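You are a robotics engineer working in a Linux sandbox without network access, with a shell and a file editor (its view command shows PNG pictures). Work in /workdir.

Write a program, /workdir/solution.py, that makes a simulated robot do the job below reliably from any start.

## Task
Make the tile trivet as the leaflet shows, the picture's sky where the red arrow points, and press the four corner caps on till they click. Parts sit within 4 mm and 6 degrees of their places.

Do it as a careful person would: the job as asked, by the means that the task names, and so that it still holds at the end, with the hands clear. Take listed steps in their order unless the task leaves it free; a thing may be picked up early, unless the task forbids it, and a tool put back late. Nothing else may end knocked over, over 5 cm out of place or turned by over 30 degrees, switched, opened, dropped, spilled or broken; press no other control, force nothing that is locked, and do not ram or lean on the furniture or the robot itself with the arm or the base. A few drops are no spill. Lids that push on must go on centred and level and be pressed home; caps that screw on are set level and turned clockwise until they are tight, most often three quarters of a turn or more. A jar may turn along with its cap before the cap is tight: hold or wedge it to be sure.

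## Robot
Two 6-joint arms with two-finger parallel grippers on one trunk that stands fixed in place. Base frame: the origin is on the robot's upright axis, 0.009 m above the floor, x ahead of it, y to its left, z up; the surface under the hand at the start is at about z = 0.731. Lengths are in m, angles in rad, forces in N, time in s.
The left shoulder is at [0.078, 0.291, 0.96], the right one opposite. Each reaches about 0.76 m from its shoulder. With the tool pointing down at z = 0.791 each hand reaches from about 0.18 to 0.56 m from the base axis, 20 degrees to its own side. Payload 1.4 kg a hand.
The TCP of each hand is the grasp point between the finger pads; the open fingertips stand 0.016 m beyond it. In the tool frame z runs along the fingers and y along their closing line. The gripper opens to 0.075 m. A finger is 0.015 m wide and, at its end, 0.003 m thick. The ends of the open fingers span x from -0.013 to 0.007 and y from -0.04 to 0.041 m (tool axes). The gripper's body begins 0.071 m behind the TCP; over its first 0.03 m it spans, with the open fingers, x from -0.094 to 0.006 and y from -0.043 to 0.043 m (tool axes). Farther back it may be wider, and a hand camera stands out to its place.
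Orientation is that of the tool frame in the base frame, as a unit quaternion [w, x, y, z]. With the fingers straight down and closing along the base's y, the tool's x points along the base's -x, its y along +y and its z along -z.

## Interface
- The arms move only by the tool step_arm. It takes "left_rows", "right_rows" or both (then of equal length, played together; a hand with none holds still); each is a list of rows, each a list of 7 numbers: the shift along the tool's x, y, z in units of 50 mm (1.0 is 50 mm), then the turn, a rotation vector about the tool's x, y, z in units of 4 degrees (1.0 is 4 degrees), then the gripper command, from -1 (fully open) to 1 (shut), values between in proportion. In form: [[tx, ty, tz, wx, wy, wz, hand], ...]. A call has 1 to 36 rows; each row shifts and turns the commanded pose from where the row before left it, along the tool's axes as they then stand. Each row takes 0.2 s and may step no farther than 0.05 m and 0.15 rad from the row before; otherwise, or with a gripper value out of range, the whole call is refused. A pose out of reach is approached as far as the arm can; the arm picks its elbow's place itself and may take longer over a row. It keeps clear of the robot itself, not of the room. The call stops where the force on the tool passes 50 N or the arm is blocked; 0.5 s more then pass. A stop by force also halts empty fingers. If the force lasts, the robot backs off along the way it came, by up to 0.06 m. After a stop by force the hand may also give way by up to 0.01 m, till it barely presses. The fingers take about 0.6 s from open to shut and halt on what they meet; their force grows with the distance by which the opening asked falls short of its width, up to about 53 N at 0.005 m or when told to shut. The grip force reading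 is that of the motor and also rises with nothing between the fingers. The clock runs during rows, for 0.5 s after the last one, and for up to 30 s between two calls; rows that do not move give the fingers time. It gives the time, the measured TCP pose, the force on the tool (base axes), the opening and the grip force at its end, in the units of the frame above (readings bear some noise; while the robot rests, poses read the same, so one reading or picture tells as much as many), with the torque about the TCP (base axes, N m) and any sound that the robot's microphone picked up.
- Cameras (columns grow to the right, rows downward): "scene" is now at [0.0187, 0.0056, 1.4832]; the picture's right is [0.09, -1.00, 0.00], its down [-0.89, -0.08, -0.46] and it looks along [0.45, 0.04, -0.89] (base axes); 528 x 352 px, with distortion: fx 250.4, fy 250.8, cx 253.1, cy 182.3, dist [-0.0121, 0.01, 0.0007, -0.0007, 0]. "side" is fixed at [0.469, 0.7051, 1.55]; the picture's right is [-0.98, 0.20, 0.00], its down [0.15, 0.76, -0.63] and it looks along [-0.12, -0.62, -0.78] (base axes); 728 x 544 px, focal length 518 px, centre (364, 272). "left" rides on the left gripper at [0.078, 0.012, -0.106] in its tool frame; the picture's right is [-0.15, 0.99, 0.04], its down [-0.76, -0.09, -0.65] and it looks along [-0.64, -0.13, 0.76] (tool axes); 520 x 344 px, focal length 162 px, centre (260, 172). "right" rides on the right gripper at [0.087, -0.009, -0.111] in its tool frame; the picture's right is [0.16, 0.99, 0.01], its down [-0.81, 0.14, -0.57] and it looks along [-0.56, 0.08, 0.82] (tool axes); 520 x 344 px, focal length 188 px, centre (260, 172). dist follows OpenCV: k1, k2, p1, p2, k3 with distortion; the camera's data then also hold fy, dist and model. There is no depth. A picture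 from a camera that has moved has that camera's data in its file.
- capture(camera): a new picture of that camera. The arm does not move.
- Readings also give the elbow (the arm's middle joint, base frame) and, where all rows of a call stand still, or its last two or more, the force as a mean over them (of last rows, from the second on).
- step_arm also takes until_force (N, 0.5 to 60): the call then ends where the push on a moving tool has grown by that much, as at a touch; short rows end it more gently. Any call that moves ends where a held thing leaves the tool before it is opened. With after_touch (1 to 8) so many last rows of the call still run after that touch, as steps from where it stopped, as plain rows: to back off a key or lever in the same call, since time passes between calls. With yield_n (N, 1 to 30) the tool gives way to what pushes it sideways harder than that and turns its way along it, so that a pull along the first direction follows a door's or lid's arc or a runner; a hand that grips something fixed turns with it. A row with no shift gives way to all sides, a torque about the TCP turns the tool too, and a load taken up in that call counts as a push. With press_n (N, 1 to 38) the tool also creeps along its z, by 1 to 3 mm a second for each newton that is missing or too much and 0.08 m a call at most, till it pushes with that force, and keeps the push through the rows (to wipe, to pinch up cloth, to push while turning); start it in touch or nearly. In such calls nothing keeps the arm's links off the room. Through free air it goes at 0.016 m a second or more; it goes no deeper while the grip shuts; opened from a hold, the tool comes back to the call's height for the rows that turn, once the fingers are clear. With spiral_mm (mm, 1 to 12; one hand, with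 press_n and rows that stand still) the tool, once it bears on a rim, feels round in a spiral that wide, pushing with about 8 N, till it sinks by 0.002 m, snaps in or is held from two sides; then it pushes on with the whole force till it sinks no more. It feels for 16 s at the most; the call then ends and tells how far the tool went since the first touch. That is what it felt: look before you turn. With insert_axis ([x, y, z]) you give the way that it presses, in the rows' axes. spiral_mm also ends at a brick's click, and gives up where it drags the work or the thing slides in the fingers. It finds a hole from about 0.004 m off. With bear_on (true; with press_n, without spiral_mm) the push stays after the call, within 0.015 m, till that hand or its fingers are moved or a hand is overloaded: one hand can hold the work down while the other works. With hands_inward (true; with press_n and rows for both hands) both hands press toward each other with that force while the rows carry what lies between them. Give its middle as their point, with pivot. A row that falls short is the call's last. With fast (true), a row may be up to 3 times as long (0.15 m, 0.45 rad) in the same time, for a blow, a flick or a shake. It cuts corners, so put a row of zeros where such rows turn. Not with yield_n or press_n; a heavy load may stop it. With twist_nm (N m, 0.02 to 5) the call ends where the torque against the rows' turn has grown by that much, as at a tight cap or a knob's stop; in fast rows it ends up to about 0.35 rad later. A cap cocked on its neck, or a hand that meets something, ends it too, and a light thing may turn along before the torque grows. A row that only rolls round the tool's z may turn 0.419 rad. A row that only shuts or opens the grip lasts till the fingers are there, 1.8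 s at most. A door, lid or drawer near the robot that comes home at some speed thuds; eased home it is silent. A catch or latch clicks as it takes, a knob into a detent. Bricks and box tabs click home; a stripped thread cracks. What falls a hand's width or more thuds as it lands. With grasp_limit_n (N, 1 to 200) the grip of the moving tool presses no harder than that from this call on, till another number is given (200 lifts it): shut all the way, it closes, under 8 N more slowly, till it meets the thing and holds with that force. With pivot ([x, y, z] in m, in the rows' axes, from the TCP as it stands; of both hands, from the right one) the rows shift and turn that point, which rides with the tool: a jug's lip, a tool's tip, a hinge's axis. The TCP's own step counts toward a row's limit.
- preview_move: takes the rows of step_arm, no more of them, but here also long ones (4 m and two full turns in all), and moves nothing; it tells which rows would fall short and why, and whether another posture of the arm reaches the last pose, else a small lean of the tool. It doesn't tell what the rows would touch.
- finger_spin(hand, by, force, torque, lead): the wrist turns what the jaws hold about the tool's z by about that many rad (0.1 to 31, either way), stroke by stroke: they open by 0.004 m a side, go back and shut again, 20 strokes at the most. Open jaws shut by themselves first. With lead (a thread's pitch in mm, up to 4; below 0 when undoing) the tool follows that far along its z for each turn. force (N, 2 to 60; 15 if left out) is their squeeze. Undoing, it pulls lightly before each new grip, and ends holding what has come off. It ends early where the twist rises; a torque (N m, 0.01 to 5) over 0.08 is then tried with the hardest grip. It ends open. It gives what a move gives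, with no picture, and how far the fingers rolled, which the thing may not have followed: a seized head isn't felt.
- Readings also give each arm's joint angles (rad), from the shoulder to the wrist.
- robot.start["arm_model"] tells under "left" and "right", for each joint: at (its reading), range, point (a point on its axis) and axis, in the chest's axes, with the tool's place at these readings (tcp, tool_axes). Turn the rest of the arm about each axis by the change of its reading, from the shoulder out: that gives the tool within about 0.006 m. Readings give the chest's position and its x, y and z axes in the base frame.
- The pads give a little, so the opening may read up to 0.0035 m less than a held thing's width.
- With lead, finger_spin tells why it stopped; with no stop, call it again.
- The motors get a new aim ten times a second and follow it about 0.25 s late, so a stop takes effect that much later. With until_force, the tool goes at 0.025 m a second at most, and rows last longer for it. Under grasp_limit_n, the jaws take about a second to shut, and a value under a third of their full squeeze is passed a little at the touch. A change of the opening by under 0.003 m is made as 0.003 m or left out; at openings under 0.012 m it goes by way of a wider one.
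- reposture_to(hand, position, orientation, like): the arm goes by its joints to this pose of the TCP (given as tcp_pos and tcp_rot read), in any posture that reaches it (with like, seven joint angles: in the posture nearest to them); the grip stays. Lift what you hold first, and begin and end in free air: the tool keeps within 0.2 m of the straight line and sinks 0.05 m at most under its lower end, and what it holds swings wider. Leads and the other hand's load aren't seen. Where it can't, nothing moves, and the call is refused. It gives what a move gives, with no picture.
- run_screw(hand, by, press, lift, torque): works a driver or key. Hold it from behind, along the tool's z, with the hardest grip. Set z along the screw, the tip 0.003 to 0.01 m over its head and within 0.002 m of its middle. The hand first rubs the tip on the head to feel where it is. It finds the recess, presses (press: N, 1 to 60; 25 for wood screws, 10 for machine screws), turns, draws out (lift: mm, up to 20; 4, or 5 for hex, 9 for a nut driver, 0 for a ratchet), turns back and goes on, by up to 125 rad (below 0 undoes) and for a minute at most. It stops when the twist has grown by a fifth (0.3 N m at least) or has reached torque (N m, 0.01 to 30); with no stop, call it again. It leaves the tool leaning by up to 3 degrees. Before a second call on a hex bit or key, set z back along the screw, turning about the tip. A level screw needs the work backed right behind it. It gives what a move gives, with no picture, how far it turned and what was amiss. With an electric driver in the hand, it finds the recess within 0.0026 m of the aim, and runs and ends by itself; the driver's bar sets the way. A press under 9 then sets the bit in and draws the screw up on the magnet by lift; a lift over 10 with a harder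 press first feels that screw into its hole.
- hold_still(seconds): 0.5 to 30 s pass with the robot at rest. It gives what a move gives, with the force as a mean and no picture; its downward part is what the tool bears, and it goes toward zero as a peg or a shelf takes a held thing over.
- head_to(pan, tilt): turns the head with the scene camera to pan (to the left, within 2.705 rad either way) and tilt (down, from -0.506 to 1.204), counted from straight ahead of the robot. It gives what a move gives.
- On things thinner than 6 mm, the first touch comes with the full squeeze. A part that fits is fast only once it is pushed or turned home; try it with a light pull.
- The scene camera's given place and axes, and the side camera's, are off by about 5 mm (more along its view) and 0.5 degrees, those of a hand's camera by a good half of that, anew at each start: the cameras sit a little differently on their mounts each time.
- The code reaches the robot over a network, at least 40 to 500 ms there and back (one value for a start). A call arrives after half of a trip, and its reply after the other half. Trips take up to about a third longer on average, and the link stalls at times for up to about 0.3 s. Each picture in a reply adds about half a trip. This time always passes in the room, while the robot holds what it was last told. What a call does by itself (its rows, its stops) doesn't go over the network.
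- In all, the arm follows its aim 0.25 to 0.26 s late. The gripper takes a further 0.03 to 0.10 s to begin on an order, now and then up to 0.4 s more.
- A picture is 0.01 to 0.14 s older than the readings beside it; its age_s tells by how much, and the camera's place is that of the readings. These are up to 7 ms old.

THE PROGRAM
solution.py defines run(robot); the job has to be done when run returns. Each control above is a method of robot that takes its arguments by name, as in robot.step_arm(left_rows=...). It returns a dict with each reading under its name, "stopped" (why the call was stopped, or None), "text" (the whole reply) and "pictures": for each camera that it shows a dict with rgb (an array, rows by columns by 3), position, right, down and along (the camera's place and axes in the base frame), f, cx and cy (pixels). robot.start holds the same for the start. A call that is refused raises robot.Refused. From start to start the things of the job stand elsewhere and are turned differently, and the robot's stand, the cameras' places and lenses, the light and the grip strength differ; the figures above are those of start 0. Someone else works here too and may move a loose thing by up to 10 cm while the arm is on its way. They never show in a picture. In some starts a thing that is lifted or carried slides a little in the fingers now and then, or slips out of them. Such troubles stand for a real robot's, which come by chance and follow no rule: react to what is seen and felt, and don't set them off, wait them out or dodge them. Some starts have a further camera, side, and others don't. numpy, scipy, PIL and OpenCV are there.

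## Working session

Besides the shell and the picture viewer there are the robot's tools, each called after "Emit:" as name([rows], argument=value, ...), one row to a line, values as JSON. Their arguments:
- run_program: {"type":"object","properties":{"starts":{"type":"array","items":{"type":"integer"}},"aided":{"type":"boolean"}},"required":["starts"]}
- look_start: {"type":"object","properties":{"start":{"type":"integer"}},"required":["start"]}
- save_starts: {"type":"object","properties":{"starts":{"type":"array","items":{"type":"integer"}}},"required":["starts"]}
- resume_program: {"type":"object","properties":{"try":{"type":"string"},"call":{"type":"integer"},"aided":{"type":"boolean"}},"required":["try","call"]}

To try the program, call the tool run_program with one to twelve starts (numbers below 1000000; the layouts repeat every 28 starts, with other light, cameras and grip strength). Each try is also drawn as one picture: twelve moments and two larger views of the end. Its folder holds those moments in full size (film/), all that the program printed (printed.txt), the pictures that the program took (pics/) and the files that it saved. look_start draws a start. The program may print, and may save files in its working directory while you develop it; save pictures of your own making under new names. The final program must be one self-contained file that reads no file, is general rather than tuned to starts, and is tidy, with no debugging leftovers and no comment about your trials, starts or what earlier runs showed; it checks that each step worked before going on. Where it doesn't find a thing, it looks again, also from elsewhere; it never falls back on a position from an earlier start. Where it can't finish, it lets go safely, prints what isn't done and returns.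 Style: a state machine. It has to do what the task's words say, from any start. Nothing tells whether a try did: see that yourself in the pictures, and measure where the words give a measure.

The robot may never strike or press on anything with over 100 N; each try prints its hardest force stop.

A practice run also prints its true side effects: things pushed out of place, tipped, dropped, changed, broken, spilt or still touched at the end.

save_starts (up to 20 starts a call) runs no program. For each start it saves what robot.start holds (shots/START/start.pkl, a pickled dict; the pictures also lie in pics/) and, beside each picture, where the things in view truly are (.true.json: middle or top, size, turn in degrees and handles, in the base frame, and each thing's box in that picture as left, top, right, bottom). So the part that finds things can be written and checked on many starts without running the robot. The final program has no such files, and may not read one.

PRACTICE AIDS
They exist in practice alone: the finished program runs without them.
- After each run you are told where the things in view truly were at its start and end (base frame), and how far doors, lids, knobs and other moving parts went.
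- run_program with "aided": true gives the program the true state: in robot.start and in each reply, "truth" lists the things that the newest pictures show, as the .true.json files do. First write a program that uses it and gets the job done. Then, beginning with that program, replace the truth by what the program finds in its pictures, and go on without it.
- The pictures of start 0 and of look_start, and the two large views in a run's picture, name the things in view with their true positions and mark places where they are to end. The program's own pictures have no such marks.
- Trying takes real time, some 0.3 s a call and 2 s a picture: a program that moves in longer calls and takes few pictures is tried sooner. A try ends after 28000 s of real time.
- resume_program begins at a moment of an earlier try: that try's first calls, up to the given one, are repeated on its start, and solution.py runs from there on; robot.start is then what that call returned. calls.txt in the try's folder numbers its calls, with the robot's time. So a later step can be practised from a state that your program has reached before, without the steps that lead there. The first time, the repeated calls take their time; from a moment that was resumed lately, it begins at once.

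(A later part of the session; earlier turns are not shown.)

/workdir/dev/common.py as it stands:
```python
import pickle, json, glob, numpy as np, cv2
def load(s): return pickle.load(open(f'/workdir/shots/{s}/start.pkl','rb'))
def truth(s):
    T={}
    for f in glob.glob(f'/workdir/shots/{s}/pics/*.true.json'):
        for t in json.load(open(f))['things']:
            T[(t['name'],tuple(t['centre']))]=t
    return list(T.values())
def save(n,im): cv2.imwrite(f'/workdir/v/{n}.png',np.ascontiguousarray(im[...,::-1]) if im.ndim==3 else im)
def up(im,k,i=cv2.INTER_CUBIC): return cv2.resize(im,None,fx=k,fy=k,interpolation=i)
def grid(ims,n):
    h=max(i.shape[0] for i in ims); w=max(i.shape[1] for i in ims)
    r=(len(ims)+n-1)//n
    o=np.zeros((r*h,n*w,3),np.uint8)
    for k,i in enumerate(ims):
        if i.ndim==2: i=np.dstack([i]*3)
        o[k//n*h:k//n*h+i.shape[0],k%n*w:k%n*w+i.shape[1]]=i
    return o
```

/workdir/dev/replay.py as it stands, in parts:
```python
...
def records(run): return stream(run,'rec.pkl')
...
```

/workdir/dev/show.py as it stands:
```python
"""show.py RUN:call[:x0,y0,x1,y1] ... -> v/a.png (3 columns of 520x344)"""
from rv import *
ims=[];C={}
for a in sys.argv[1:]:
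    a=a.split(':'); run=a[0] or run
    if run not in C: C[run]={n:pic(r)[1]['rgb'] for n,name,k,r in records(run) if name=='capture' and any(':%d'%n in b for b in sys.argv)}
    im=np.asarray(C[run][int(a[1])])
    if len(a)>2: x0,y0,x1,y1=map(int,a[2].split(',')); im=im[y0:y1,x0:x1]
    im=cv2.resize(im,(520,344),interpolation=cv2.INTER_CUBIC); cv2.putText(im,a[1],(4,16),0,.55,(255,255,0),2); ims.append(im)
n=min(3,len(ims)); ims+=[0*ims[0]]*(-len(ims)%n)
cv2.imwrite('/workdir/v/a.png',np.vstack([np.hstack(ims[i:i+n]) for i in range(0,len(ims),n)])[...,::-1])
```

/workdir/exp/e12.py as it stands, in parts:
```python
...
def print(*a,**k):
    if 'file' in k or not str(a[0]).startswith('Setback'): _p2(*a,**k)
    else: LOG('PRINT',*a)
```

Emit:
run_program(starts=[2,4,6,7])

```text
start 2: the program ran to its end; ended at 3100 s after 1884 calls; force stops 0; side effects: none; picture: runs/028_start2/film.png
truly, at the start (base frame, m): trivet board middle [0.531, -0.01, 0.763], turned -81.0 degrees; short rail middle [0.333, 0.265, 0.752], turned -75.0 degrees; long rail middle [0.272, 0.073, 0.752], turned -86.0 degrees; short rail middle [0.345, -0.346, 0.752], turned 107.0 degrees; long rail middle [0.348, -0.029, 0.752], turned -83.0 degrees; sun tile middle [0.573, -0.174, 0.75], turned -177.0 degrees; cloud tile middle [0.635, -0.401, 0.75], turned 92.0 degrees; balloon tile middle [0.498, 0.16, 0.75], turned 87.0 degrees; birds tile middle [0.452, 0.244, 0.75], turned -10.0 degrees; peak tile middle [0.601, 0.188, 0.75], turned -51.0 degrees; ridge tile middle [0.549, 0.273, 0.75], turned 180.0 degrees; basket tile middle [0.512, -0.263, 0.75], turned 57.0 degrees; house tile middle [0.467, -0.193, 0.75], turned 1.0 degrees; swan tile middle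 [0.598, -0.294, 0.75], turned -70.0 degrees; boat tile middle [0.665, 0.362, 0.75], turned -147.0 degrees; fir tile middle [0.507, -0.405, 0.75], turned 86.0 degrees
truly, at the end (base frame, m): trivet board middle [0.411, -0.092, 0.763], turned -88.0 degrees; short rail middle [0.414, -0.202, 0.766], turned -178.0 degrees; long rail middle [0.325, -0.094, 0.766], turned -88.0 degrees; short rail middle [0.408, 0.019, 0.766], turned -178.0 degrees; long rail middle [0.497, -0.089, 0.766], turned -88.0 degrees; sun tile middle [0.46, -0.014, 0.764], turned -88.0 degrees; cloud tile middle [0.461, -0.064, 0.764], turned -88.0 degrees; balloon tile middle [0.463, -0.113, 0.764], turned -88.0 degrees; birds tile middle [0.464, -0.166, 0.764], turned -88.0 degrees; peak tile middle [0.41, -0.016, 0.764], turned -88.0 degrees; ridge tile middle [0.412, -0.065, 0.764], turned -88.0 degrees; basket tile middle [0.413, -0.114, 0.764], turned -88.0 degrees; house tile middle [0.414, -0.167, 0.764], turned -88.0 degrees; swan tile middle [0.361, -0.017, 0.764], turned -88.0 degrees; boat tile middle [0.362, -0.066, 0.764], turned -89.0 degrees; fir tile middle [0.364, -0.116, 0.764], turned -88.0 degrees

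start 4: the program ran to its end; ended at 2156 s after 1138 calls; force stops 0; side effects: none; picture: runs/028_start4/film.png
truly, at the start (base frame, m): trivet board middle [0.473, -0.072, 0.761], turned -92.0 degrees; short rail middle [0.337, -0.112, 0.749], turned -89.0 degrees; long rail middle [0.269, -0.174, 0.749], turned -86.0 degrees; short rail middle [0.369, -0.346, 0.749], turned 97.0 degrees; long rail middle [0.385, 0.198, 0.749], turned -98.0 degrees; sun tile middle [0.452, 0.227, 0.747], turned 100.0 degrees; cloud tile middle [0.618, 0.17, 0.747], turned 106.0 degrees; balloon tile middle [0.354, -0.493, 0.747], turned 133.0 degrees; birds tile middle [0.532, -0.555, 0.747], turned 110.0 degrees; peak tile middle [0.655, 0.253, 0.747], turned -114.0 degrees; ridge tile middle [0.497, -0.467, 0.747], turned 13.0 degrees; basket tile middle [0.452, -0.318, 0.747], turned -158.0 degrees; house tile middle [0.484, 0.313, 0.747], turned -99.0 degrees; swan tile middle [0.587, -0.273, 0.747], turned -179.0 degrees; boat tile middle [0.56, -0.398, 0.747], turned -157.0 degrees; fir tile middle [0.468, 0.105, 0.747], turned 36.0 degrees
truly, at the end (base frame, m): trivet board middle [0.433, -0.077, 0.761], turned -61.0 degrees; short rail middle [0.488, -0.175, 0.764], turned -151.0 degrees; long rail middle [0.51, -0.034, 0.764], turned -61.0 degrees; short rail middle [0.379, 0.022, 0.764], turned -151.0 degrees; long rail middle [0.385, 0.198, 0.749], turned -98.0 degrees; sun tile middle [0.441, 0.016, 0.762], turned -61.0 degrees; cloud tile middle [0.466, -0.028, 0.762], turned -61.0 degrees; balloon tile middle [0.49, -0.072, 0.762], turned -61.0 degrees; birds tile middle [0.516, -0.119, 0.762], turned -61.0 degrees; peak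 tile middle [0.398, -0.009, 0.762], turned -61.0 degrees; ridge tile middle [0.493, -0.338, 0.753], turned 82.0 degrees; basket tile middle [0.443, -0.316, 0.747], turned -159.0 degrees; house tile middle [0.484, 0.313, 0.747], turned -99.0 degrees; swan tile middle [0.587, -0.273, 0.747], turned -179.0 degrees; boat tile middle [0.56, -0.398, 0.747], turned -157.0 degrees; fir tile middle [0.303, 0.098, 0.747], turned -90.0 degrees
Not done: tile 2 of row 2, tile 3 of row 2, tile 4 of row 2, tile 1 of row 3, tile 2 of row 3, tile 3 of row 3, tile 4 of row 3, long rail, cap, cap, cap, cap

start 6: the program ran to its end; ended at 3224 s after 2178 calls; force stops 0; side effects: none; picture: runs/028_start6/film.png
truly, at the start (base frame, m): trivet board middle [0.501, -0.016, 0.753], turned -83.0 degrees; short rail middle [0.358, 0.327, 0.741], turned 143.0 degrees; long rail middle [0.308, 0.005, 0.741], turned -82.0 degrees; short rail middle [0.363, -0.029, 0.741], turned -78.0 degrees; long rail middle [0.435, -0.334, 0.741], turned -93.0 degrees; sun tile middle [0.645, -0.432, 0.739], turned 6.0 degrees; cloud tile middle [0.499, -0.339, 0.739], turned 31.0 degrees; balloon tile middle [0.407, 0.179, 0.739], turned 5.0 degrees; birds tile middle [0.565, -0.18, 0.739], turned -93.0 degrees; peak tile middle [0.497, -0.25, 0.739], turned -101.0 degrees; ridge tile middle [0.648, -0.195, 0.739], turned -152.0 degrees; basket tile middle [0.511, 0.35, 0.739], turned -144.0 degrees; house tile middle [0.676, 0.399, 0.739], turned 126.0 degrees; swan tile middle [0.554, 0.248, 0.739], turned 118.0 degrees; boat tile middle [0.458, 0.411, 0.739], turned -81.0 degrees; fir tile middle [0.639, -0.332, 0.739], turned 90.0 degrees
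truly, at the end (base frame, m): trivet board middle [0.421, -0.014, 0.753], turned -110.0 degrees; short rail middle [0.459, 0.091, 0.756], turned 160.0 degrees; long rail middle [0.502, -0.043, 0.756], turned -110.0 degrees; short rail middle [0.382, -0.118, 0.756], turned 160.0 degrees; long rail middle [0.34, 0.017, 0.756], turned 70.0 degrees; sun tile middle [0.495, 0.039, 0.754], turned -110.0 degrees; cloud tile middle [0.478, -0.008, 0.754], turned -110.0 degrees; balloon tile middle [0.46, -0.055, 0.754], turned -110.0 degrees; birds tile middle [0.442, -0.103, 0.754], turned -110.0 degrees; peak tile middle [0.448, 0.056, 0.754], turned -110.0 degrees; ridge tile middle [0.431, 0.009, 0.754], turned -110.0 degrees; basket tile middle [0.414, -0.037, 0.754], turned -110.0 degrees; house tile middle [0.396, -0.085, 0.754], turned -110.0 degrees; swan tile middle [0.401, 0.073, 0.754], turned -110.0 degrees; boat tile middle [0.385, 0.027, 0.754], turned -110.0 degrees; fir tile middle [0.367, -0.02, 0.754], turned -110.0 degrees
Not done: cap

start 7: the program ran to its end; ended at 3050 s after 2045 calls; force stops 0; side effects: none; picture: runs/028_start7/film.png
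truly, at the start (base frame, m): trivet board middle [0.452, -0.037, 0.76], turned -104.0 degrees; short rail middle [0.434, 0.353, 0.749], turned -24.0 degrees; long rail middle [0.256, -0.089, 0.749], turned -93.0 degrees; short rail middle [0.332, -0.246, 0.749], turned -109.0 degrees; long rail middle [0.3, 0.024, 0.749], turned -94.0 degrees; sun tile middle [0.453, -0.223, 0.747], turned 105.0 degrees; cloud tile middle [0.528, -0.214, 0.747], turned -160.0 degrees; balloon tile middle [0.565, 0.329, 0.747], turned -69.0 degrees; birds tile middle [0.396, -0.349, 0.747], turned 21.0 degrees; peak tile middle [0.421, 0.154, 0.747], turned -26.0 degrees; ridge tile middle [0.295, -0.467, 0.747], turned -53.0 degrees; basket tile middle [0.459, -0.307, 0.747], turned -8.0 degrees; house tile middle [0.318, 0.221, 0.747], turned -60.0 degrees; swan tile middle [0.577, 0.14, 0.747], turned 137.0 degrees; boat tile middle [0.467, -0.461, 0.747], turned 158.0 degrees; fir tile middle [0.659, 0.337, 0.747], turned -75.0 degrees
truly, at the end (base frame, m): trivet board middle [0.452, -0.037, 0.76], turned -104.0 degrees; short rail middle [0.478, 0.064, 0.763], turned -14.0 degrees; long rail middle [0.531, -0.057, 0.763], turned -104.0 degrees; short rail middle [0.427, -0.139, 0.763], turned 166.0 degrees; long rail middle [0.374, -0.017, 0.763], turned -104.0 degrees; sun tile middle [0.516, 0.02, 0.761], turned -104.0 degrees; cloud tile middle [0.505, -0.025, 0.761], turned -104.0 degrees; balloon tile middle [0.493, -0.07, 0.761], turned -104.0 degrees; birds tile middle [0.481, -0.119, 0.761], turned -104.0 degrees; peak tile middle [0.471, 0.032, 0.761], turned -104.0 degrees; ridge tile middle [0.46, -0.013, 0.761], turned -104.0 degrees; basket tile middle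 [0.448, -0.059, 0.761], turned -104.0 degrees; house tile middle [0.436, -0.107, 0.761], turned -104.0 degrees; swan tile middle [0.426, 0.043, 0.761], turned -104.0 degrees; boat tile middle [0.414, -0.002, 0.761], turned -104.0 degrees; fir tile middle [0.403, -0.047, 0.761], turned -104.0 degrees
Not done: cap
```

```bash
cd /workdir && sed -i "s/move_o|draw|look|insp|build|give)|DROP|PRINT|FOUND/move_o|draw|look|insp|build|give)|DROP|PRINT|FOUND|TOP|heard: snap/" sm; for r in 2 4 6 7; do echo "== $r snaps $(grep -c 'heard: snap' runs/028_start$r/log.txt)"; ./lg 028_start$r 0 9999 PRINT | cut -c1-90 | tr '\n' ';'; echo; done; ./sm 028_start4 600 1200
```

```text
== 2 snaps 4
395 PRINT Setback: the rail does not go all the way down;703 PRINT Setback: the hand does not get over the tile 1 of row 2;1004 PRINT Setback: the hand does not get over the tile 2 of row 3;1269 PRINT Setback: drop;1361 PRINT Setback: drop;1465 PRINT Setback: the fingers missed the cap;1531 PRINT Setback: drop;1675 PRINT Setback: drop;
== 4 snaps 0
92 PRINT Setback: the board is not where it was;199 PRINT Setback: the short rail has shifted in the fingers;200 PRINT Setback: stopped in row 1 (right hand): the held thing left the tool; the comman;236 PRINT Setback: stopped in row 4 (right hand): the held thing left the tool; the comman;461 PRINT Setback: something is in the hand's way;471 PRINT Setback: the tile 2 of row 1 looks different from close by;479 PRINT Setback: the tile 3 of row 1 looks different from close by;487 PRINT Setback: the tile 2 of row 1 looks different from close by;495 PRINT Setback: the tile 3 of row 1 looks different from close by;503 PRINT Setback: the tile 2 of row 1 looks different from close by;511 PRINT Setback: the tile 3 of row 1 looks different from close by;751 PRINT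 Setback: stopped in row 3 (left hand): the held thing left the tool; the command;835 PRINT Setback: stopped in row 8 (right hand): the held thing left the tool; the comman;882 PRINT Setback: something is in the hand's way;900 PRINT Setback: something is in the hand's way;917 PRINT Setback: something is in the hand's way;933 PRINT Setback: something is in the hand's way;953 PRINT Setback: something is in the hand's way;969 PRINT Setback: something is in the hand's way;986 PRINT Setback: something is in the hand's way;1001 PRINT Setback: something is in the hand's way;1042 PRINT Setback: something is in the hand's way;1086 PRINT Setback: something is in the hand's way;1126 PRINT Setback: the tile 2 of row 2 has shifted in the fingers;1126 PRINT Not done: tile 2 of row 2, tile 3 of row 2, tile 4 of row 2, tile 1 of row 3, t;
== 6 snaps 3
216 PRINT Setback: the short rail is not where it was seen;228 PRINT Setback: the hand does not get over the short rail;239 PRINT Setback: the hand does not get over the short rail;249 PRINT Setback: the hand does not get over the short rail;1081 PRINT Setback: drop;1281 PRINT Setback: drop;1357 PRINT Setback: drop;1405 PRINT Setback: the cap is not where it was seen;1446 PRINT Setback: the cap is not where it was seen;1487 PRINT Setback: the cap is not where it was seen;1531 PRINT Setback: the cap is not where it was seen;1704 PRINT Setback: the cap is not where it was seen;1747 PRINT Setback: the cap is not where it was seen;1788 PRINT Setback: the cap is not where it was seen;1835 PRINT Setback: the cap is not where it was seen;1877 PRINT Setback: the cap is not where it was seen;1922 PRINT Setback: the cap is not where it was seen;1967 PRINT Setback: the cap is not where it was seen;2009 PRINT Setback: the cap is not where it was seen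;2050 PRINT Setback: the cap is not where it was seen;2091 PRINT Setback: the cap is not where it was seen;2132 PRINT Setback: the cap is not where it was seen;2173 PRINT Setback: the cap is not where it was seen;2173 PRINT Not done: cap;
== 7 snaps 3
400 PRINT Setback: the tile 4 of row 1 is not where it was seen;947 PRINT Setback: drop;1082 PRINT Setback: drop;1168 PRINT Setback: drop;1376 PRINT Setback: the cap is not where it was seen;1427 PRINT Setback: the cap is not where it was seen;1482 PRINT Setback: something is in the hand's way;1540 PRINT Setback: something is in the hand's way;1602 PRINT Setback: something is in the hand's way;1666 PRINT Setback: something is in the hand's way;1731 PRINT Setback: the hand does not get over the cap;1789 PRINT Setback: something is in the hand's way;1854 PRINT Setback: the hand does not get over the cap;1915 PRINT Setback: something is in the hand's way;1979 PRINT Setback: something is in the hand's way;2038 PRINT Setback: something is in the hand's way;2038 PRINT Not done: cap;
604 build t3r1;658 move_over;678 build t4r1;731 inspect;739 move_over;751 ! stopped in row 3 (left hand): held thing left tool; commanded pose is;756 move_over;782 build t1r2;820 build t2r2;835 ! stopped in row 8 (right hand): held thing left tool; commanded pose i;840 FOUND 1 0.68 t2r2 473,-314,0 -14 0.90; t3r2 none;840 look_around;846 FOUND 3 0.68 t3r2 none;873 FOUND 10 0.5 t3r2 286,362,0 -177 0.50;873 build t2r2;882 ! something is in hand's way;889 move_over;900 ! something is in hand's way;906 move_over;917 ! something is in hand's way;924 move_over;933 ! something is in hand's way;940 move_over;953 ! something is in hand's way;960 move_over;969 ! something is in hand's way;976 move_over;986 ! something is in hand's way;992 move_over;1001 ! something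 is in hand's way;1007 move_over;1033 build t2r2;1042 ! something is in hand's way;1049 move_over;1073 build t2r2;1086 ! something is in hand's way;1093 move_over;1115 build t2r2;1126 ! t2r2 has shifted in fingers;1126 give_up t2r2;1126 PRINT Not done: t2r2, t3r2, t4r2, t1r3, t2r3, t3r3, t4r3, long rail, c;
```

```bash
cd /workdir && ./lg 028_start4 873 900 'go|fit tile|search|STATE move|PRINT' | cut -c1-110; ./lg 028_start4 1007 1126 'fit tile|search|STATE move [0-9]|PRINT|grip' | cut -c1-110; ./lg 028_start4 445 480 'fit tile|search|STATE move [0-9]|PRINT|grip|FOUND|go' | cut -c1-120
```

```text
873 STATE move 0.05 right tile 2 of row 2 [474 -314] -15 -> [420.4 -51.2] -60 tilt -0.0
875 go [0.2 0.5 -1] left [-0.5 -0.5 0.6] [0 -0.1 -0.1]
876 search tile [-3 1.5 -3] 0.83
876 fit tile [-0.2 0.5 -0.3 0 0 -0.1] 0.72
877 go [-4.9 6.1 -29.3] left [-1.6 -0.7 -2.4] [0.3 0 0.6]
878 search tile [4.5 -3 0] 0.82
878 fit tile [-0.4 -0.3 0.6 0 0 -0.1] 0.77
879 go [-0.6 -1.2 -16.9] left [0.9 -0.8 -6.9] [-0.1 0 0]
880 go [0.9 -0.8 -6.9] left [0.9 -0.5 -6.7] [-0.2 0 -0.1]
881 go [0.9 -0.5 -6.7] left [0.8 -1 -6.2] [0 -0.4 0]
882 go [0.8 -1 -6.2] left [0.7 -0.2 -6.3] [0 -0.3 -0.1]
882 PRINT Setback: something is in the hand's way
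882 let_go
884 go [0 0 25] left [-1.2 0.4 26] [0.2 0.4 0]
885 go [-1.2 0.4 26] left [-0.9 0.7 6.3] [0.1 0.7 -0.1]
886 go [-0.9 0.7 6.3] left [-0.1 0.6 -0.9] [0 0.1 0]
888 go [-1.2 1.7 0.1] left [0.6 1.4 -2.6] [0.3 0.5 -0.2]
889 STATE move_over tile 2 of row 2 t=1705 real=1539
889 STATE move 4.13 right tile 2 of row 2 [470.4 -308.1] -17 -> [480 -320] -60 tilt -0.0
891 go [4.1 -2.8 1.7] left [-2.1 -1.6 -1] [-0.2 0.1 0.4]
892 search tile [-4.5 1.5 0] 0.79
892 fit tile [-0.3 -0.1 -0.4 0 0 -0.3] 0.72
893 go [-7.3 4.6 -31.6] left [-1 1.9 -1.1] [-0.1 -0.3 0]
894 search tile [3 -1.5 0] 0.81
894 fit tile [0.4 -0.5 0.2 0 0 -0.8] 0.73
895 go [4.6 1.2 -0.4] left [0.4 -1.6 2] [0 0.1 -0.2]
896 search tile [-1.5 -3 0] 0.77
896 fit tile [0.2 -0.5 0.5 0 0 0.8] 0.75
897 go [-0.1 -2 -13.2] left [0.2 -1.1 -7.2] [0.1 -0.2 0]
898 go [0.2 -1.1 -7.2] left [0.1 -0.9 -6.9] [0.3 0.2 0]
899 go [0.1 -0.9 -6.9] left [0 -0.2 -6.3] [0.2 0 -0.4]
900 go [0 -0.2 -6.3] left [-0.1 0.3 -6.1] [0.1 -0.2 -0.2]
900 PRINT Setback: something is in the hand's way
900 let_go
1007 STATE move 6.68 right tile 2 of row 2 [467 -303] -20 -> [480 -320] -60 tilt -38.0
1010 search tile [16.5 -10.5 0] 0.73
1010 fit tile [-2.3 0.6 1.3 0 0 1.6] 0.45
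1012 search tile [10.5 -3 3] 0.62
1012 fit tile [-0.1 -0.1 0 0 0 0.5] 0.53
1014 search tile [3 3 3] 0.61
1014 fit tile [-0.3 0 0 0 0 -0.7] 0.53
1016 search tile [4.5 3 3] 0.62
1016 fit tile [-2.5 0.1 0.4 0 0 1.5] 0.56
1020 grip 0.0 49.2 [-1 -0.5 -0.5]
1022 fit tile [0 -0.4 -0.1 0 0 -0.1] 0.62
1028 grip 55.2 55.2 [1 -0.5 1]
1033 STATE move 0.05 right tile 2 of row 2 [488.6 -296.5] -66 -> [420.4 -51.2] -60 tilt -0.0
1036 search tile [-3 -3 0] 0.76
1036 fit tile [0.4 -0.1 0.4 0 0 -0.7] 0.47
1038 search tile [1.5 3 3] 0.74
1038 fit tile [0.6 0.1 -0.8 0 0 -2.5] 0.58
1042 PRINT Setback: something is in the hand's way
1043 grip 65.5 65.3 [-0.9 0.5 2.7]
1049 STATE move 4.3 right tile 2 of row 2 [483.9 -296] -69 -> [480 -320] -60 tilt -10.0
1052 search tile [-4.5 7.5 -3] 0.66
1052 fit tile [1 -0.4 0.6 0 0 0.3] 0.47
1054 search tile [-3 1.5 0] 0.65
1054 fit tile [0.8 0.1 -0.4 0 0 -1.3] 0.44
1054 search tile [-3 3 0] 0.52
1054 fit tile [-0.5 -0.1 0.1 0 0 -0.2] 0.48
1056 search tile [-3 0 0] 0.64
1056 fit tile [0.3 -0.4 0.6 0 0 0.9] 0.41
1056 search tile [-3 1.5 0] 0.52
1056 fit tile [0 0 -0.7 0 0 -0.3] 0.41
1058 search tile [-3 1.5 -3] 0.63
1058 fit tile [0.3 -0.1 0 0 0 -0.6] 0.58
1058 search tile [-3 3 -3] 0.5
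1058 fit tile [-0.2 -0.1 0.2 0 0 -0.1] 0.47
1061 grip 0.0 49.2 [-0.1 -0.1 -0.3]
1063 fit tile [-0.8 -0.1 -0.2 0 0.1 -0.2] 0.83
1069 grip 55.2 55.2 [0 0.1 -0.5]
1073 STATE move 0.05 right tile 2 of row 2 [484.1 -318.7] -60 -> [420.4 -51.1] -60 tilt -0.0
1076 search tile [4.5 13.5 -6] 0.75
1076 fit tile [-0.5 -0.9 0.6 0 0 0.9] 0.56
1078 search tile [1.5 1.5 -3] 0.73
1078 fit tile [0.5 0.5 -1 0 0 -2.1] 0.48
1080 search tile [0 0 3] 0.77
1080 fit tile [-0.5 -0.2 0.5 0 0 -1.6] 0.59
1082 search tile [0 1.5 6] 0.75
1082 fit tile [0.2 0 0 0 0 -2.5] 0.58
1086 PRINT Setback: something is in the hand's way
1087 grip 65.3 65.3 [0.8 0.2 0.1]
1093 STATE move 4.16 right tile 2 of row 2 [495.8 -317.1] -69 -> [480 -340] 180 tilt -0.0
1096 search tile [-4.5 6 0] 0.76
1096 fit tile [0.4 -0.1 0.8 0 0 -0.1] 0.42
1098 search tile [-1.5 1.5 0] 0.71
1098 fit tile [0.8 -0.5 0.8 0 0 0.4] 0.5
1102 grip 0.0 49.2 [0.4 -0.3 2.1]
1104 fit tile [-0.1 -0.5 0.4 0 -0.9 -0.1] 0.79
1110 grip 55.2 55.2 [0 0.3 0.6]
1115 STATE move 0.05 right tile 2 of row 2 [480.2 -340.9] 180 -> [420.4 -51.1] -60 tilt -0.0
1118 search tile [-6 7.5 3] 0.85
1118 fit tile [0.4 0.4 0.5 0 0 1.5] 0.66
1120 search tile [-1.5 -1.5 -3] 0.81
1120 fit tile [0.6 0.3 0.8 0 0 -0.4] 0.58
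1124 grip 0.0 49.9 [-1.5 -0.1 -0.3]
1126 fit tile [0 0.5 -0.2 0 0.2 -0.2] 0.39
1126 PRINT Setback: the tile 2 of row 2 has shifted in the fingers
1126 PRINT Not done: tile 2 of row 2, tile 3 of row 2, tile 4 of row 2, tile 1 of row 3, tile 2 of row 3, tile
445 go [-1.8 -1.8 0] left [0.4 -0.9 0.3] [0.2 0 -0.3]
446 fit tile [0.3 0 -0.3 0 0.5 0.1] 0.86
446 search board [-2 -2 -2] 0.63
449 let_go
450 grip 55.0 55.0 [-3 -0.8 -5.2]
451 go [0 0 25] left [11.4 5.7 22.4] [-2.9 0 0.1]
452 go [11.4 5.7 22.4] left [3.6 1.9 3] [-1.2 0.4 0.1]
454 go [-1.5 -1.7 -2.4] left [-0.4 0.3 -1.4] [0.2 0.1 0.1]
455 search board [-2 2 -2] 0.68
456 go [0.5 1.5 -9.2] left [0.5 1.4 0.7] [-0.2 -0.1 -0.1]
457 go [0.5 1.4 -13.3] left [-1.2 0.1 -6.4] [0.1 -0.2 -0.2]
458 go [-1.2 0.1 -6.4] left [-1.1 -0.6 -6.4] [0.2 -0.1 0.1]
459 go [-1.1 -0.6 -6.4] left [-0.8 -0.5 -5.7] [0.3 0 0.2]
460 go [-0.8 -0.5 -5.7] left [-0.7 -0.7 -5.4] [0.2 0 0.1]
461 go [-0.7 -0.7 -5.4] left [-0.4 -1.1 -5.3] [0.3 -0.1 0.2]
461 PRINT Setback: something is in the hand's way
461 let_go
462 grip 6.0 6.0 [2.2 1.4 0.2]
463 go [0 0 25] left [2.1 0.8 23.6] [-0.5 -0.1 -0.3]
464 go [2.1 0.8 23.6] left [4.8 1.7 6.7] [-1.3 0 0]
465 go [4.8 1.7 6.7] left [-1.1 0.1 -1.7] [0.5 0.5 0.1]
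467 go [0.1 -0.7 0] left [0.6 0.2 -1.6] [0.1 0.2 0.2]
468 STATE move 4.66 left tile 2 of row 1 [438.5 -41.6] -58 -> [280 -140] 120 tilt -0.0
470 go [-0.9 -0.4 -0.2] left [0.2 -0.5 1] [-0.4 0.1 -0.2]
471 PRINT Setback: the tile 2 of row 1 looks different from close by
471 let_go
472 grip 64.8 64.8 [-0.5 0.8 -3.2]
473 go [0 0 25] left [0.2 0.7 0] [0 0.1 -0.2]
475 go [1.5 -0.6 -2.9] left [1.2 0.2 -0.3] [-0.2 -0.1 0.3]
476 FOUND 1 0.68 t2r1 341,-502,0 3 0.71
476 STATE move 4.47 right tile 3 of row 1 [447.5 -50.1] 114 -> [300 -160] -60 tilt -0.0
478 go [-1.6 -0.3 -0.7] left [-1.1 -1 -0.4] [-0.1 0 0.2]
479 PRINT Setback: the tile 3 of row 1 looks different from close by
479 let_go
480 grip 64.8 64.8 [-0.8 -0.4 -1.4]
```

```bash
cd /workdir && ./lg 028_start4 0 520 'FOUND' | cut -c1-700; grep -m1 FOUND runs/028_start4/log.txt; ./lg 028_start4 425 449 'STATE move|search|fit|nudge|offset' | cut -c1-100; cd dev; python show.py 028_start4:446 :455 :471 :876 :1036 :1126
```

```text
89 FOUND 1 0.68 t1r1 450,227,0 93 0.92; t2r1 614,171,0 108 0.94; t3r1 356,-491,0 135 0.96; t4r1 534,-554,0 111 0.94; t1r2 649,254,0 -110 0.89; t2r2 498,-466,0 14 0.94; t3r2 451,-317,0 -156 0.91; t4r2 
241 FOUND 1 0.68 short rail 277,69,0 85 0.88
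476 FOUND 1 0.68 t2r1 341,-502,0 3 0.71
484 FOUND 1 0.68 t3r1 356,-491,0 135 0.96
492 FOUND 1 0.68 t2r1 341,-502,0 3 0.71
500 FOUND 1 0.68 t3r1 356,-491,0 135 0.96
508 FOUND 1 0.68 t2r1 341,-502,0 3 0.72
516 FOUND 1 0.68 t3r1 356,-491,0 135 0.96
89   FOUND 1 0.68 t1r1 450,227,0 93 0.92; t2r1 614,171,0 108 0.94; t3r1 356,-491,0 135 0.96; t4r1 534,-554,0 111 0.94; t1r2 649,254,0 -110 0.89; t2r2 498,-466,0 14 0.94; t3r2 451,-317,0 -156 0.91; t4r2 482,314,0 -99 0.88; t1r3 587,-273,0 180 0.86; t2r3 561,-394,0 -156 0.83; t3r3 465,106,0 35 0.94; t4r3 553,246,0 -141 0.88; short rail 366,-340,0 -83 0.91; short rail 333,-110,0 -89 0.90; long rail 265,-173,0 -85 0.91; long rail 381,199,0 82 0.90; cap 309,238,0 0 0.93; cap 487,-247,0 0 0.87; cap 329,186,0 0 0.88; cap 313,-302,0 0 0.90
425 fit tile [-0.4 0.6 0.3 0 -0.9 -0.1] 0.68
425 fit board [-0.3 0.2 0.9 0.5 -0.1 0.4] 0.74
425 search board [-2 -2 -4] 0.58
425 fit board [-0.1 0.5 0.5 0.1 -0.1 1.1] 0.4
425 offset [0.2 0.9 -1.1 0.2 0.9 -0.3]
426 fit tile [-0.2 0 0.1 0 -0.7 -0.1] 0.79
426 fit board [-0.2 0 0.3 0.4 0.1 0] 0.72
426 search board [-2 0 -2] 0.58
426 fit board [0.2 0 0.3 0.4 0.1 0.9] 0.72
426 offset [0.2 0.9 15.7 0.2 0.8 17.3]
426 offset [0.2 0.9 15.7 0.2 0.8 17.3]
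427 offset [1 0.7 2.7 1 0.6 2.9]
429 fit tile [-0.3 0 0.4 0 -0.9 0.1] 0.84
429 fit board [0.9 -0.4 0 0.5 0.1 0.1] 0.87
429 offset [1.3 1.4 3.2 1.3 1.4 4.1]
429 offset [1.3 1.4 3.2 1.3 1.4 4.1]
430 offset [-0.4 1.2 3.8 -0.4 1.3 4]
432 fit tile [-0.3 0 0.2 0 -0.5 0] 0.87
432 fit board [-0.3 -1.5 -0.3 0.5 0.1 -0.5] 0.87
432 offset [1.6 1.6 4.1 1.6 1.4 4.3]
432 offset [1.6 1.6 4.1 1.6 1.4 4.3]
433 offset [1.8 1.8 4.2 1.8 1.7 4.4]
435 fit tile [-0.2 0 -0.3 0 0.2 0] 0.69
435 fit board [0.3 -1.3 -0.4 0.5 0 0.1] 0.78
435 offset [4.5 1.3 2.2 4.5 1.1 1.9]
435 offset [4.5 1.3 2.2 4.5 1.1 1.9]
436 offset [-0.6 2.3 1 -0.6 2.2 0.8]
438 fit tile [-0.2 0.1 -0.3 0 0.3 0.2] 0.89
438 fit board [0 -0.4 -0.6 0.3 -0.1 0.4] 0.81
438 offset [-0.9 2.4 1.3 -0.9 2.8 0.8]
438 offset [-0.9 2.4 1.3 -0.9 2.8 0.8]
439 offset [-1.1 2.4 1.4 -1.1 2.4 1.1]
441 fit tile [-0.1 0.1 -0.3 0 0.4 0.1] 0.83
441 fit board [0.2 -0.2 -0.6 0.3 -0.2 0.6] 0.74
441 search board [-2 -2 -2] 0.59
441 fit board [0.6 0.4 -0.6 0.3 -0.2 1] 0.71
441 offset [-1.2 2.6 1.2 -1.2 2.8 0.6]
441 offset [-1.2 2.6 1.2 -1.2 2.8 0.6]
442 offset [-1.2 2.3 1 -1.2 2.2 0.6]
444 fit tile [0.4 -0.2 -0.3 0 0.2 0.1] 0.86
444 fit board [0.3 -0.4 -0.1 0.4 -0.6 0.1] 0.68
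444 search board [-2 -2 -2] 0.6
444 fit board [0.7 0.2 -0.2 0.4 -0.5 1] 0.66
444 offset [-0.9 2.5 0.3 -0.9 2.5 -0.3]
444 offset [-0.9 2.5 0.3 -0.9 2.5 -0.3]
445 offset [-1 0.2 -0.3 -1 0 -0.3]
446 fit tile [0.3 0 -0.3 0 0.5 0.1] 0.86
446 fit board [0.3 -0.6 -0.6 0.1 -0.2 -0.2] 0.71
446 search board [-2 -2 -2] 0.63
446 fit board [0.7 -0.1 -0.6 0.1 -0.2 0.7] 0.7
446 offset [-1.1 1.7 0 -1.1 1.6 0]
447 nudge [-4.4 7.9 0] -> [-2.5 5.3 0.7] [0 -0.2 -0.2] [2.1 -1.2 6.6]
448 nudge [0 0 -3] -> [0.6 0.6 -0.9] [-0.2 0 0] [2 -2.1 8.7]
449 nudge [0 0 -2] -> [-0.1 0 0] [-0.3 0 0] [2.2 -1 9.6]
449 offset [-3.2 -10.1 2.3 -3.2 -10 2.4]
```

View /workdir/v/a.png

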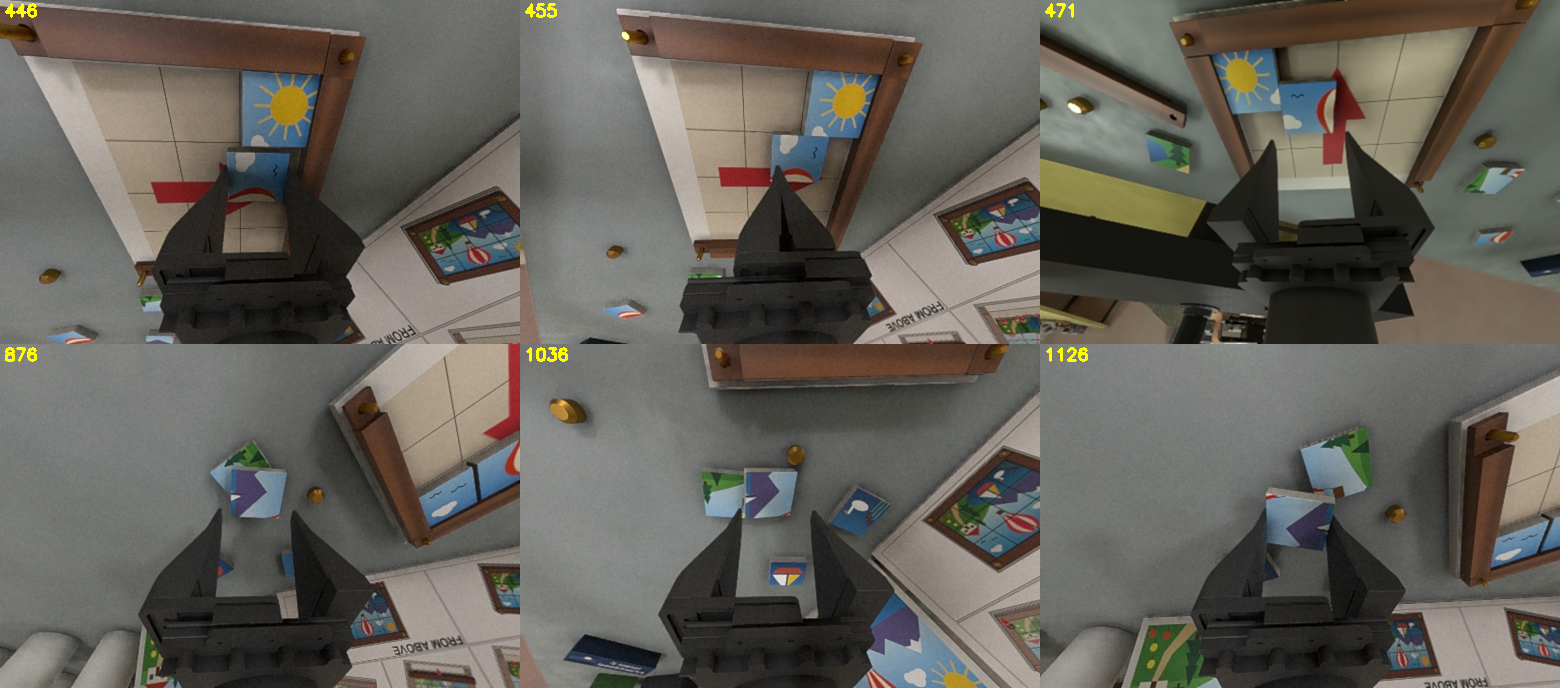

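```bash
cd /workdir && ./lg 028_start6 1340 1800 'STATE (move [0-9]|look|right)|DROP|PRINT|FOUND|TOP|snap|search cap|fit cap' | sed 's/STATE //; s/ t=.*//' | cut -c1-80 | tr '\n' ';'; echo; echo; ./lg 028_start7 1160 1545 'STATE (move [0-9]|look|right)|DROP|PRINT|FOUND|TOP|snap' | sed 's/STATE //; s/ t=.*//' | cut -c1-80 | tr '\n' ';'; echo; ./lg 028_start7 1470 1482; python - <<'EOF'
import sys; sys.path.insert(0,'dev')
from replay import records
for run,a,b in ('028_start6',1357,1450),('028_start6',2130,2178),('028_start7',1335,1430):
    print(run,[(n,k['camera'][0]) for n,name,k,r in records(run) if name=='capture' and a<=n<=b])
EOF
```

```text
1342 TOP [0 0 1] [310 -270 735.6];1345 search cap [-1.5 0 0] 0.89;1345 fit cap [0.6 0.6 0 0 0 0] 0.92;1347 search cap [0 -1.5 0] 0.87;1347 fit cap [0.3 0.7 0 0 0 0] 0.92;1354 fit cap [0 0.3 0 0 0 0] 0.95;1357 DROP [111.5 -82 51.3];1357 PRINT Setback: drop;1369 FOUND 1 0.68 cap none;1369 look_around cap;1375 FOUND 3 0.68 cap none;1402 FOUND 10 0.5 cap 455,-150,29 0 0.50;1402 move 5.27 right cap [455.5 -150.8] 0 -> [480 -200] 0 tilt 15.0;1405 PRINT Setback: the cap is not where it was seen;1410 FOUND 1 0.68 cap none;1410 look_around cap;1416 FOUND 3 0.68 cap none;1443 FOUND 10 0.5 cap 455,-150,29 0 0.50;1443 move 6.71 right cap [455.5 -150.8] 0 -> [413.3 -135.2] 0 tilt -0.0;1446 PRINT Setback: the cap is not where it was seen;1451 FOUND 1 0.68 cap none;1451 look_around cap;1457 FOUND 3 0.68 cap none;1484 FOUND 10 0.5 cap 455,-150,29 0 0.50;1484 move 7.12 right cap [455.5 -150.8] 0 -> [392.8 -167.9] 0 tilt -0.0;1487 PRINT Setback: the cap is not where it was seen;1492 FOUND 1 0.68 cap none;1492 look_around cap;1498 FOUND 3 0.68 cap none;1525 FOUND 10 0.5 cap 455,-150,29 0 0.50;1525 move 9.14 left cap [455.5 -150.8] 0 -> [438 -88.2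] 0 tilt -0.0;1531 PRINT Setback: the cap is not where it was seen;1537 FOUND 1 0.68 cap none;1537 look_around cap;1543 FOUND 3 0.68 cap none;1571 FOUND 10 0.5 cap none;1571 right_cap cap;1584 TOP [0 0 1] [451 286 735.6];1584 move 0.0 left cap [451 286] 0 -> [288 -86.7] -110 tilt -0.0;1587 search cap [-3 0 0] 0.84;1587 fit cap [1 0.6 0 0 0 0] 0.72;1589 search cap [-1.5 1.5 0] 0.82;1589 fit cap [0.7 -0.2 0 0 0 0] 0.56;1591 search cap [0 0 0] 0.8;1591 fit cap [0.9 0.4 0 0 0 0] 0.62;1598 fit cap [-0.2 -0.2 0 0 0 0] 0.52;1601 fit cap [0.4 -0.1 0 0 0 0] 0.57;1603 fit cap [0.2 0.3 0 0 0 0] 0.5;1636 fit cap [-0.2 -0.3 0 0 0 0] 0.52;1650 !! None ['heard: snap'];1658 FOUND 1 0.68 cap none;1658 look_around cap;1664 FOUND 3 0.68 cap none;1691 FOUND 10 0.5 cap 161,-526,0 0 0.50;1691 right_cap cap;1701 TOP [0 0 0] [162 -526 735.6];1701 move 4.8 right cap [162 -526] 0 -> [320 -520] 180 tilt -0.0;1704 search cap [9 -10.5 0] 0.03;1704 fit cap [0.2 0.2 0 0 0 0] 0.03;1704 PRINT Setback: the cap is not where it was seen;1709 FOUND 1 0.68 cap none;1709 look_around cap;1715 FOUND 3 0.68 cap none;1742 FOUND 10 0.5 cap 528,53,29 0 0.50;1742 move 6.06 left cap [528.6 53.1] 0 -> [463.7 56] 0 tilt -0.0;1747 PRINT Setback: the cap is not where it was seen;1752 FOUND 1 0.68 cap none;1752 look_around cap;1758 FOUND 3 0.68 cap none;1785 FOUND 10 0.5 cap 455,-150,29 0 0.50;1785 move 7.31 right cap [455.5 -150.8] 0 -> [300 -160] 180 tilt -20.0;1788 PRINT Setback: the cap is not where it was seen;1793 FOUND 1 0.68 cap none;1793 look_around cap;1799 FOUND 3 0.68 cap none;

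1168 DROP [102.4 -80.9 49.6];1168 PRINT Setback: drop;1180 FOUND 1 0.68 cap 229,-51,0 0 0.84;1180 right_cap cap;1180 TOP [0 0 0] [230 -51 743.6];1180 move 4.42 right cap [230 -51] 0 -> [320 -240] 180 tilt -0.0;1200 right_cap cap;1210 TOP [0.3 1 0] [319.3 -239.2 743.6];1210 move 5.16 left cap [319.3 -239.2] -180 -> [318.9 13.5] -9 tilt -45.0;1236 right_cap cap;1236 TOP [0 0 0] [317.9 14.4 743.6];1236 move 4.42 left cap [317.9 14.4] -9 -> [360 220] 180 tilt -0.0;1256 right_cap cap;1266 TOP [0 0 1] [360.1 220.1 743.6];1266 move 0.0 left cap [360.1 220.1] -180 -> [342.3 -115.7] -84 tilt -0.0;1306 !! None ['heard: snap'];1313 move 7.11 right cap [482.3 -177.5] 90 -> [526 -188.4] 90 tilt -0.0;1329 FOUND 1 0.68 cap none;1329 look_around cap;1335 FOUND 3 0.68 cap none;1362 FOUND 10 0.5 cap 518,-173,0 0 0.50;1362 right_cap cap;1373 TOP [0 0 -1] [518 -174 743.6];1373 move 4.79 right cap [518 -174] 0 -> [520 -300] 90 tilt -10.0;1376 PRINT Setback: the cap is not where it was seen;1381 FOUND 1 0.68 cap none;1381 look_around cap;1387 FOUND 3 0.68 cap none;1414 FOUND 10 0.5 cap 132,-527,0 0 0.50;1414 right_cap cap;1424 TOP [0 0 0] [133 -527 743.6];1424 move 4.37 right cap [133 -527] 0 -> [320 -520] 180 tilt -0.0;1427 PRINT Setback: the cap is not where it was seen;1432 FOUND 1 0.68 cap none;1432 look_around cap;1438 FOUND 3 0.68 cap none;1465 FOUND 10 0.5 cap 184,-702,0 0 0.50;1465 right_cap cap;1475 TOP [0 0 0] [185 -702 743.6];1475 move 4.35 right cap [185 -702] 0 -> [340 -620] 90 tilt -0.0;1482 PRINT Setback: something is in the hand's way;1490 FOUND 1 0.68 cap none;1490 look_around cap;1496 FOUND 3 0.68 cap none;1523 FOUND 10 0.5 cap 185,-706,0 0 0.50;1523 right_cap cap;1533 TOP [0 0 0] [186 -706 743.6];1533 move 4.35 right cap [186 -706] 0 -> [340 -620] 90 tilt -0.0;1540 PRINT Setback: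 something is in the hand's way;
1470 go [0 0 45] left [1.4 0 1.4] [-0.4 -0.1 -0.1]
1470 travel right [239.3 -733.4 813.9] [-1.3 0.6 2 -0.1 0.6 0.6]
1472 go [-2.2 -0.6 -0.6] left [-0.3 0.5 -1.3] [0 0.3 0.4]
1473 go [-0.3 0.5 -46.3] left [0.9 -2.1 1.2] [0.3 -0.5 -0.2]
1474 COVER up -0.75 inv -0.89 side -0.67 60
1475 go [0 0 45] left [0.2 1 1.8] [0.1 0.1 -0.1]
1475 TOP [0 0 0] [185 -702 743.6]
1475 STATE move_over cap t=2232 real=2124
1475 STATE move 4.35 right cap [185 -702] 0 -> [340 -620] 90 tilt -0.0
1475 pick
1475 travel right [185 -702 806.6] [-1.4 0.7 1.6 0.8 0 -1.8]
1477 go [-3.7 -0.8 -1.1] left [3 0.9 -0.9] [0 0.1 -0.3]
1478 search cap [-3 19.5 0] 0.62
1478 fit cap [-0.1 0.5 0 0 0 0] 0.38
1479 go [-4.6 22.4 -29.7] left [-0.3 5.3 -8] [1 -0.7 0.1]
1480 search cap [4.5 -4.5 0] 0.67
1480 fit cap [0 0.5 0 0 0 0] 0.36
1481 go [-0.5 1.3 -24.1] left [-0.8 1.5 -22] [0.5 -0.7 0.8]
1482 go [-0.8 1.5 -22] left [-0.5 2.1 -20.9] [0.4 -0.6 0.3]
1482 PRINT Setback: something is in the hand's way
1482 STATE recover cap t=2246 real=2135
1482 let_go
028_start6 [(1369, 's'), (1371, 's'), (1373, 's'), (1375, 's'), (1377, 'r'), (1380, 'r'), (1385, 'l'), (1388, 'l'), (1391, 'l'), (1396, 'r'), (1399, 'r'), (1402, 'r'), (1405, 'r'), (1410, 's'), (1412, 's'), (1414, 's'), (1416, 's'), (1418, 'r'), (1421, 'r'), (1426, 'l'), (1429, 'l'), (1432, 'l'), (1437, 'r'), (1440, 'r'), (1443, 'r'), (1446, 'r')]
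028_start6 [(2132, 'r'), (2137, 's'), (2139, 's'), (2141, 's'), (2143, 's'), (2145, 'r'), (2148, 'r'), (2153, 'l'), (2156, 'l'), (2159, 'l'), (2164, 'r'), (2167, 'r'), (2170, 'r'), (2173, 'r'), (2178, 's')]
028_start7 [(1335, 's'), (1337, 'r'), (1340, 'r'), (1345, 'l'), (1348, 'l'), (1351, 'l'), (1356, 'r'), (1359, 'r'), (1362, 'r'), (1366, 'r'), (1372, 'r'), (1376, 'r'), (1381, 's'), (1383, 's'), (1385, 's'), (1387, 's'), (1389, 'r'), (1392, 'r'), (1397, 'l'), (1400, 'l'), (1403, 'l'), (1408, 'r'), (1411, 'r'), (1414, 'r'), (1418, 'r'), (1423, 'r'), (1427, 'r')]
```

```bash
cd /workdir && ./lg 028_start7 1313 1326 'search|fit|nudge|press' ; cd dev; python show.py 028_start6:1380 :1405 :2178 028_start7:1362 :1376 :1480
```

```text
1313 fit board [-0.2 -0.5 0 0 0 0.2] 0.73
1316 search cap [3 1.5 0] 0.66
1316 fit cap [0.2 -0.7 0 0 0 0] 0.91
1318 search cap [1.5 -1.5 0] 0.44
1318 fit cap [1 -0.4 0 0 0 0] 0.41
1320 search cap [4.5 1.5 0] 0.51
1320 fit cap [1.2 0.4 0 0 0 0] 0.69
1323 press 1.0 [-2.8 -0.9 -1.6] [0.8 -0.1 -0.1] [-1.2 -0.7 2.2] 0.0 True
1324 nudge [47.5 -11.9 0] -> [48.7 -10 -7.7] [-0.5 -0.1 0.5] [-3.2 -0.8 0.1]
1325 press 0 [1.8 -0.2 2.4] [-0.1 0.1 0] [0.2 0.6 0.3] 0.0 True
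```

View /workdir/v/a.png

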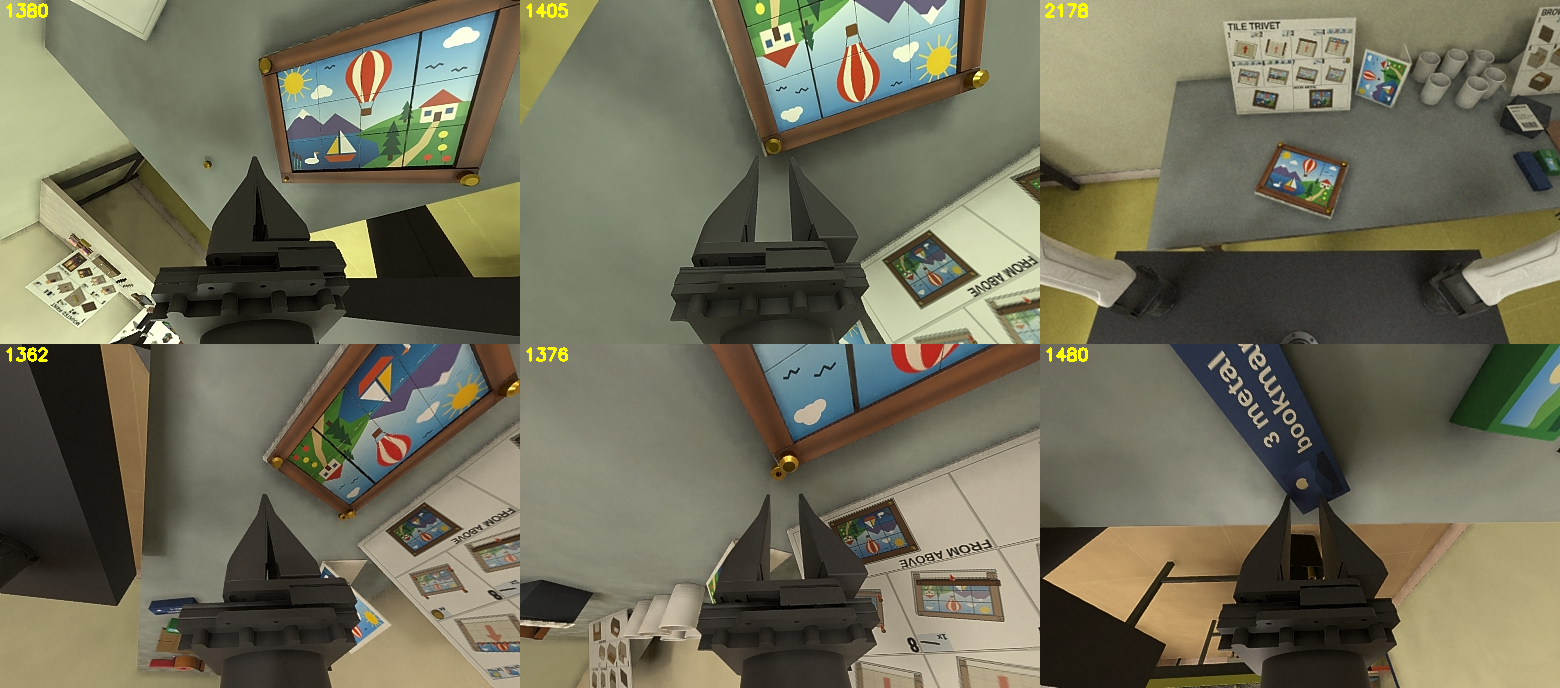

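```bash
cd /workdir/dev; python show.py 028_start6:1373 :1388 :1391 :1396 :1399 :1402
```

```text
(no output)
```

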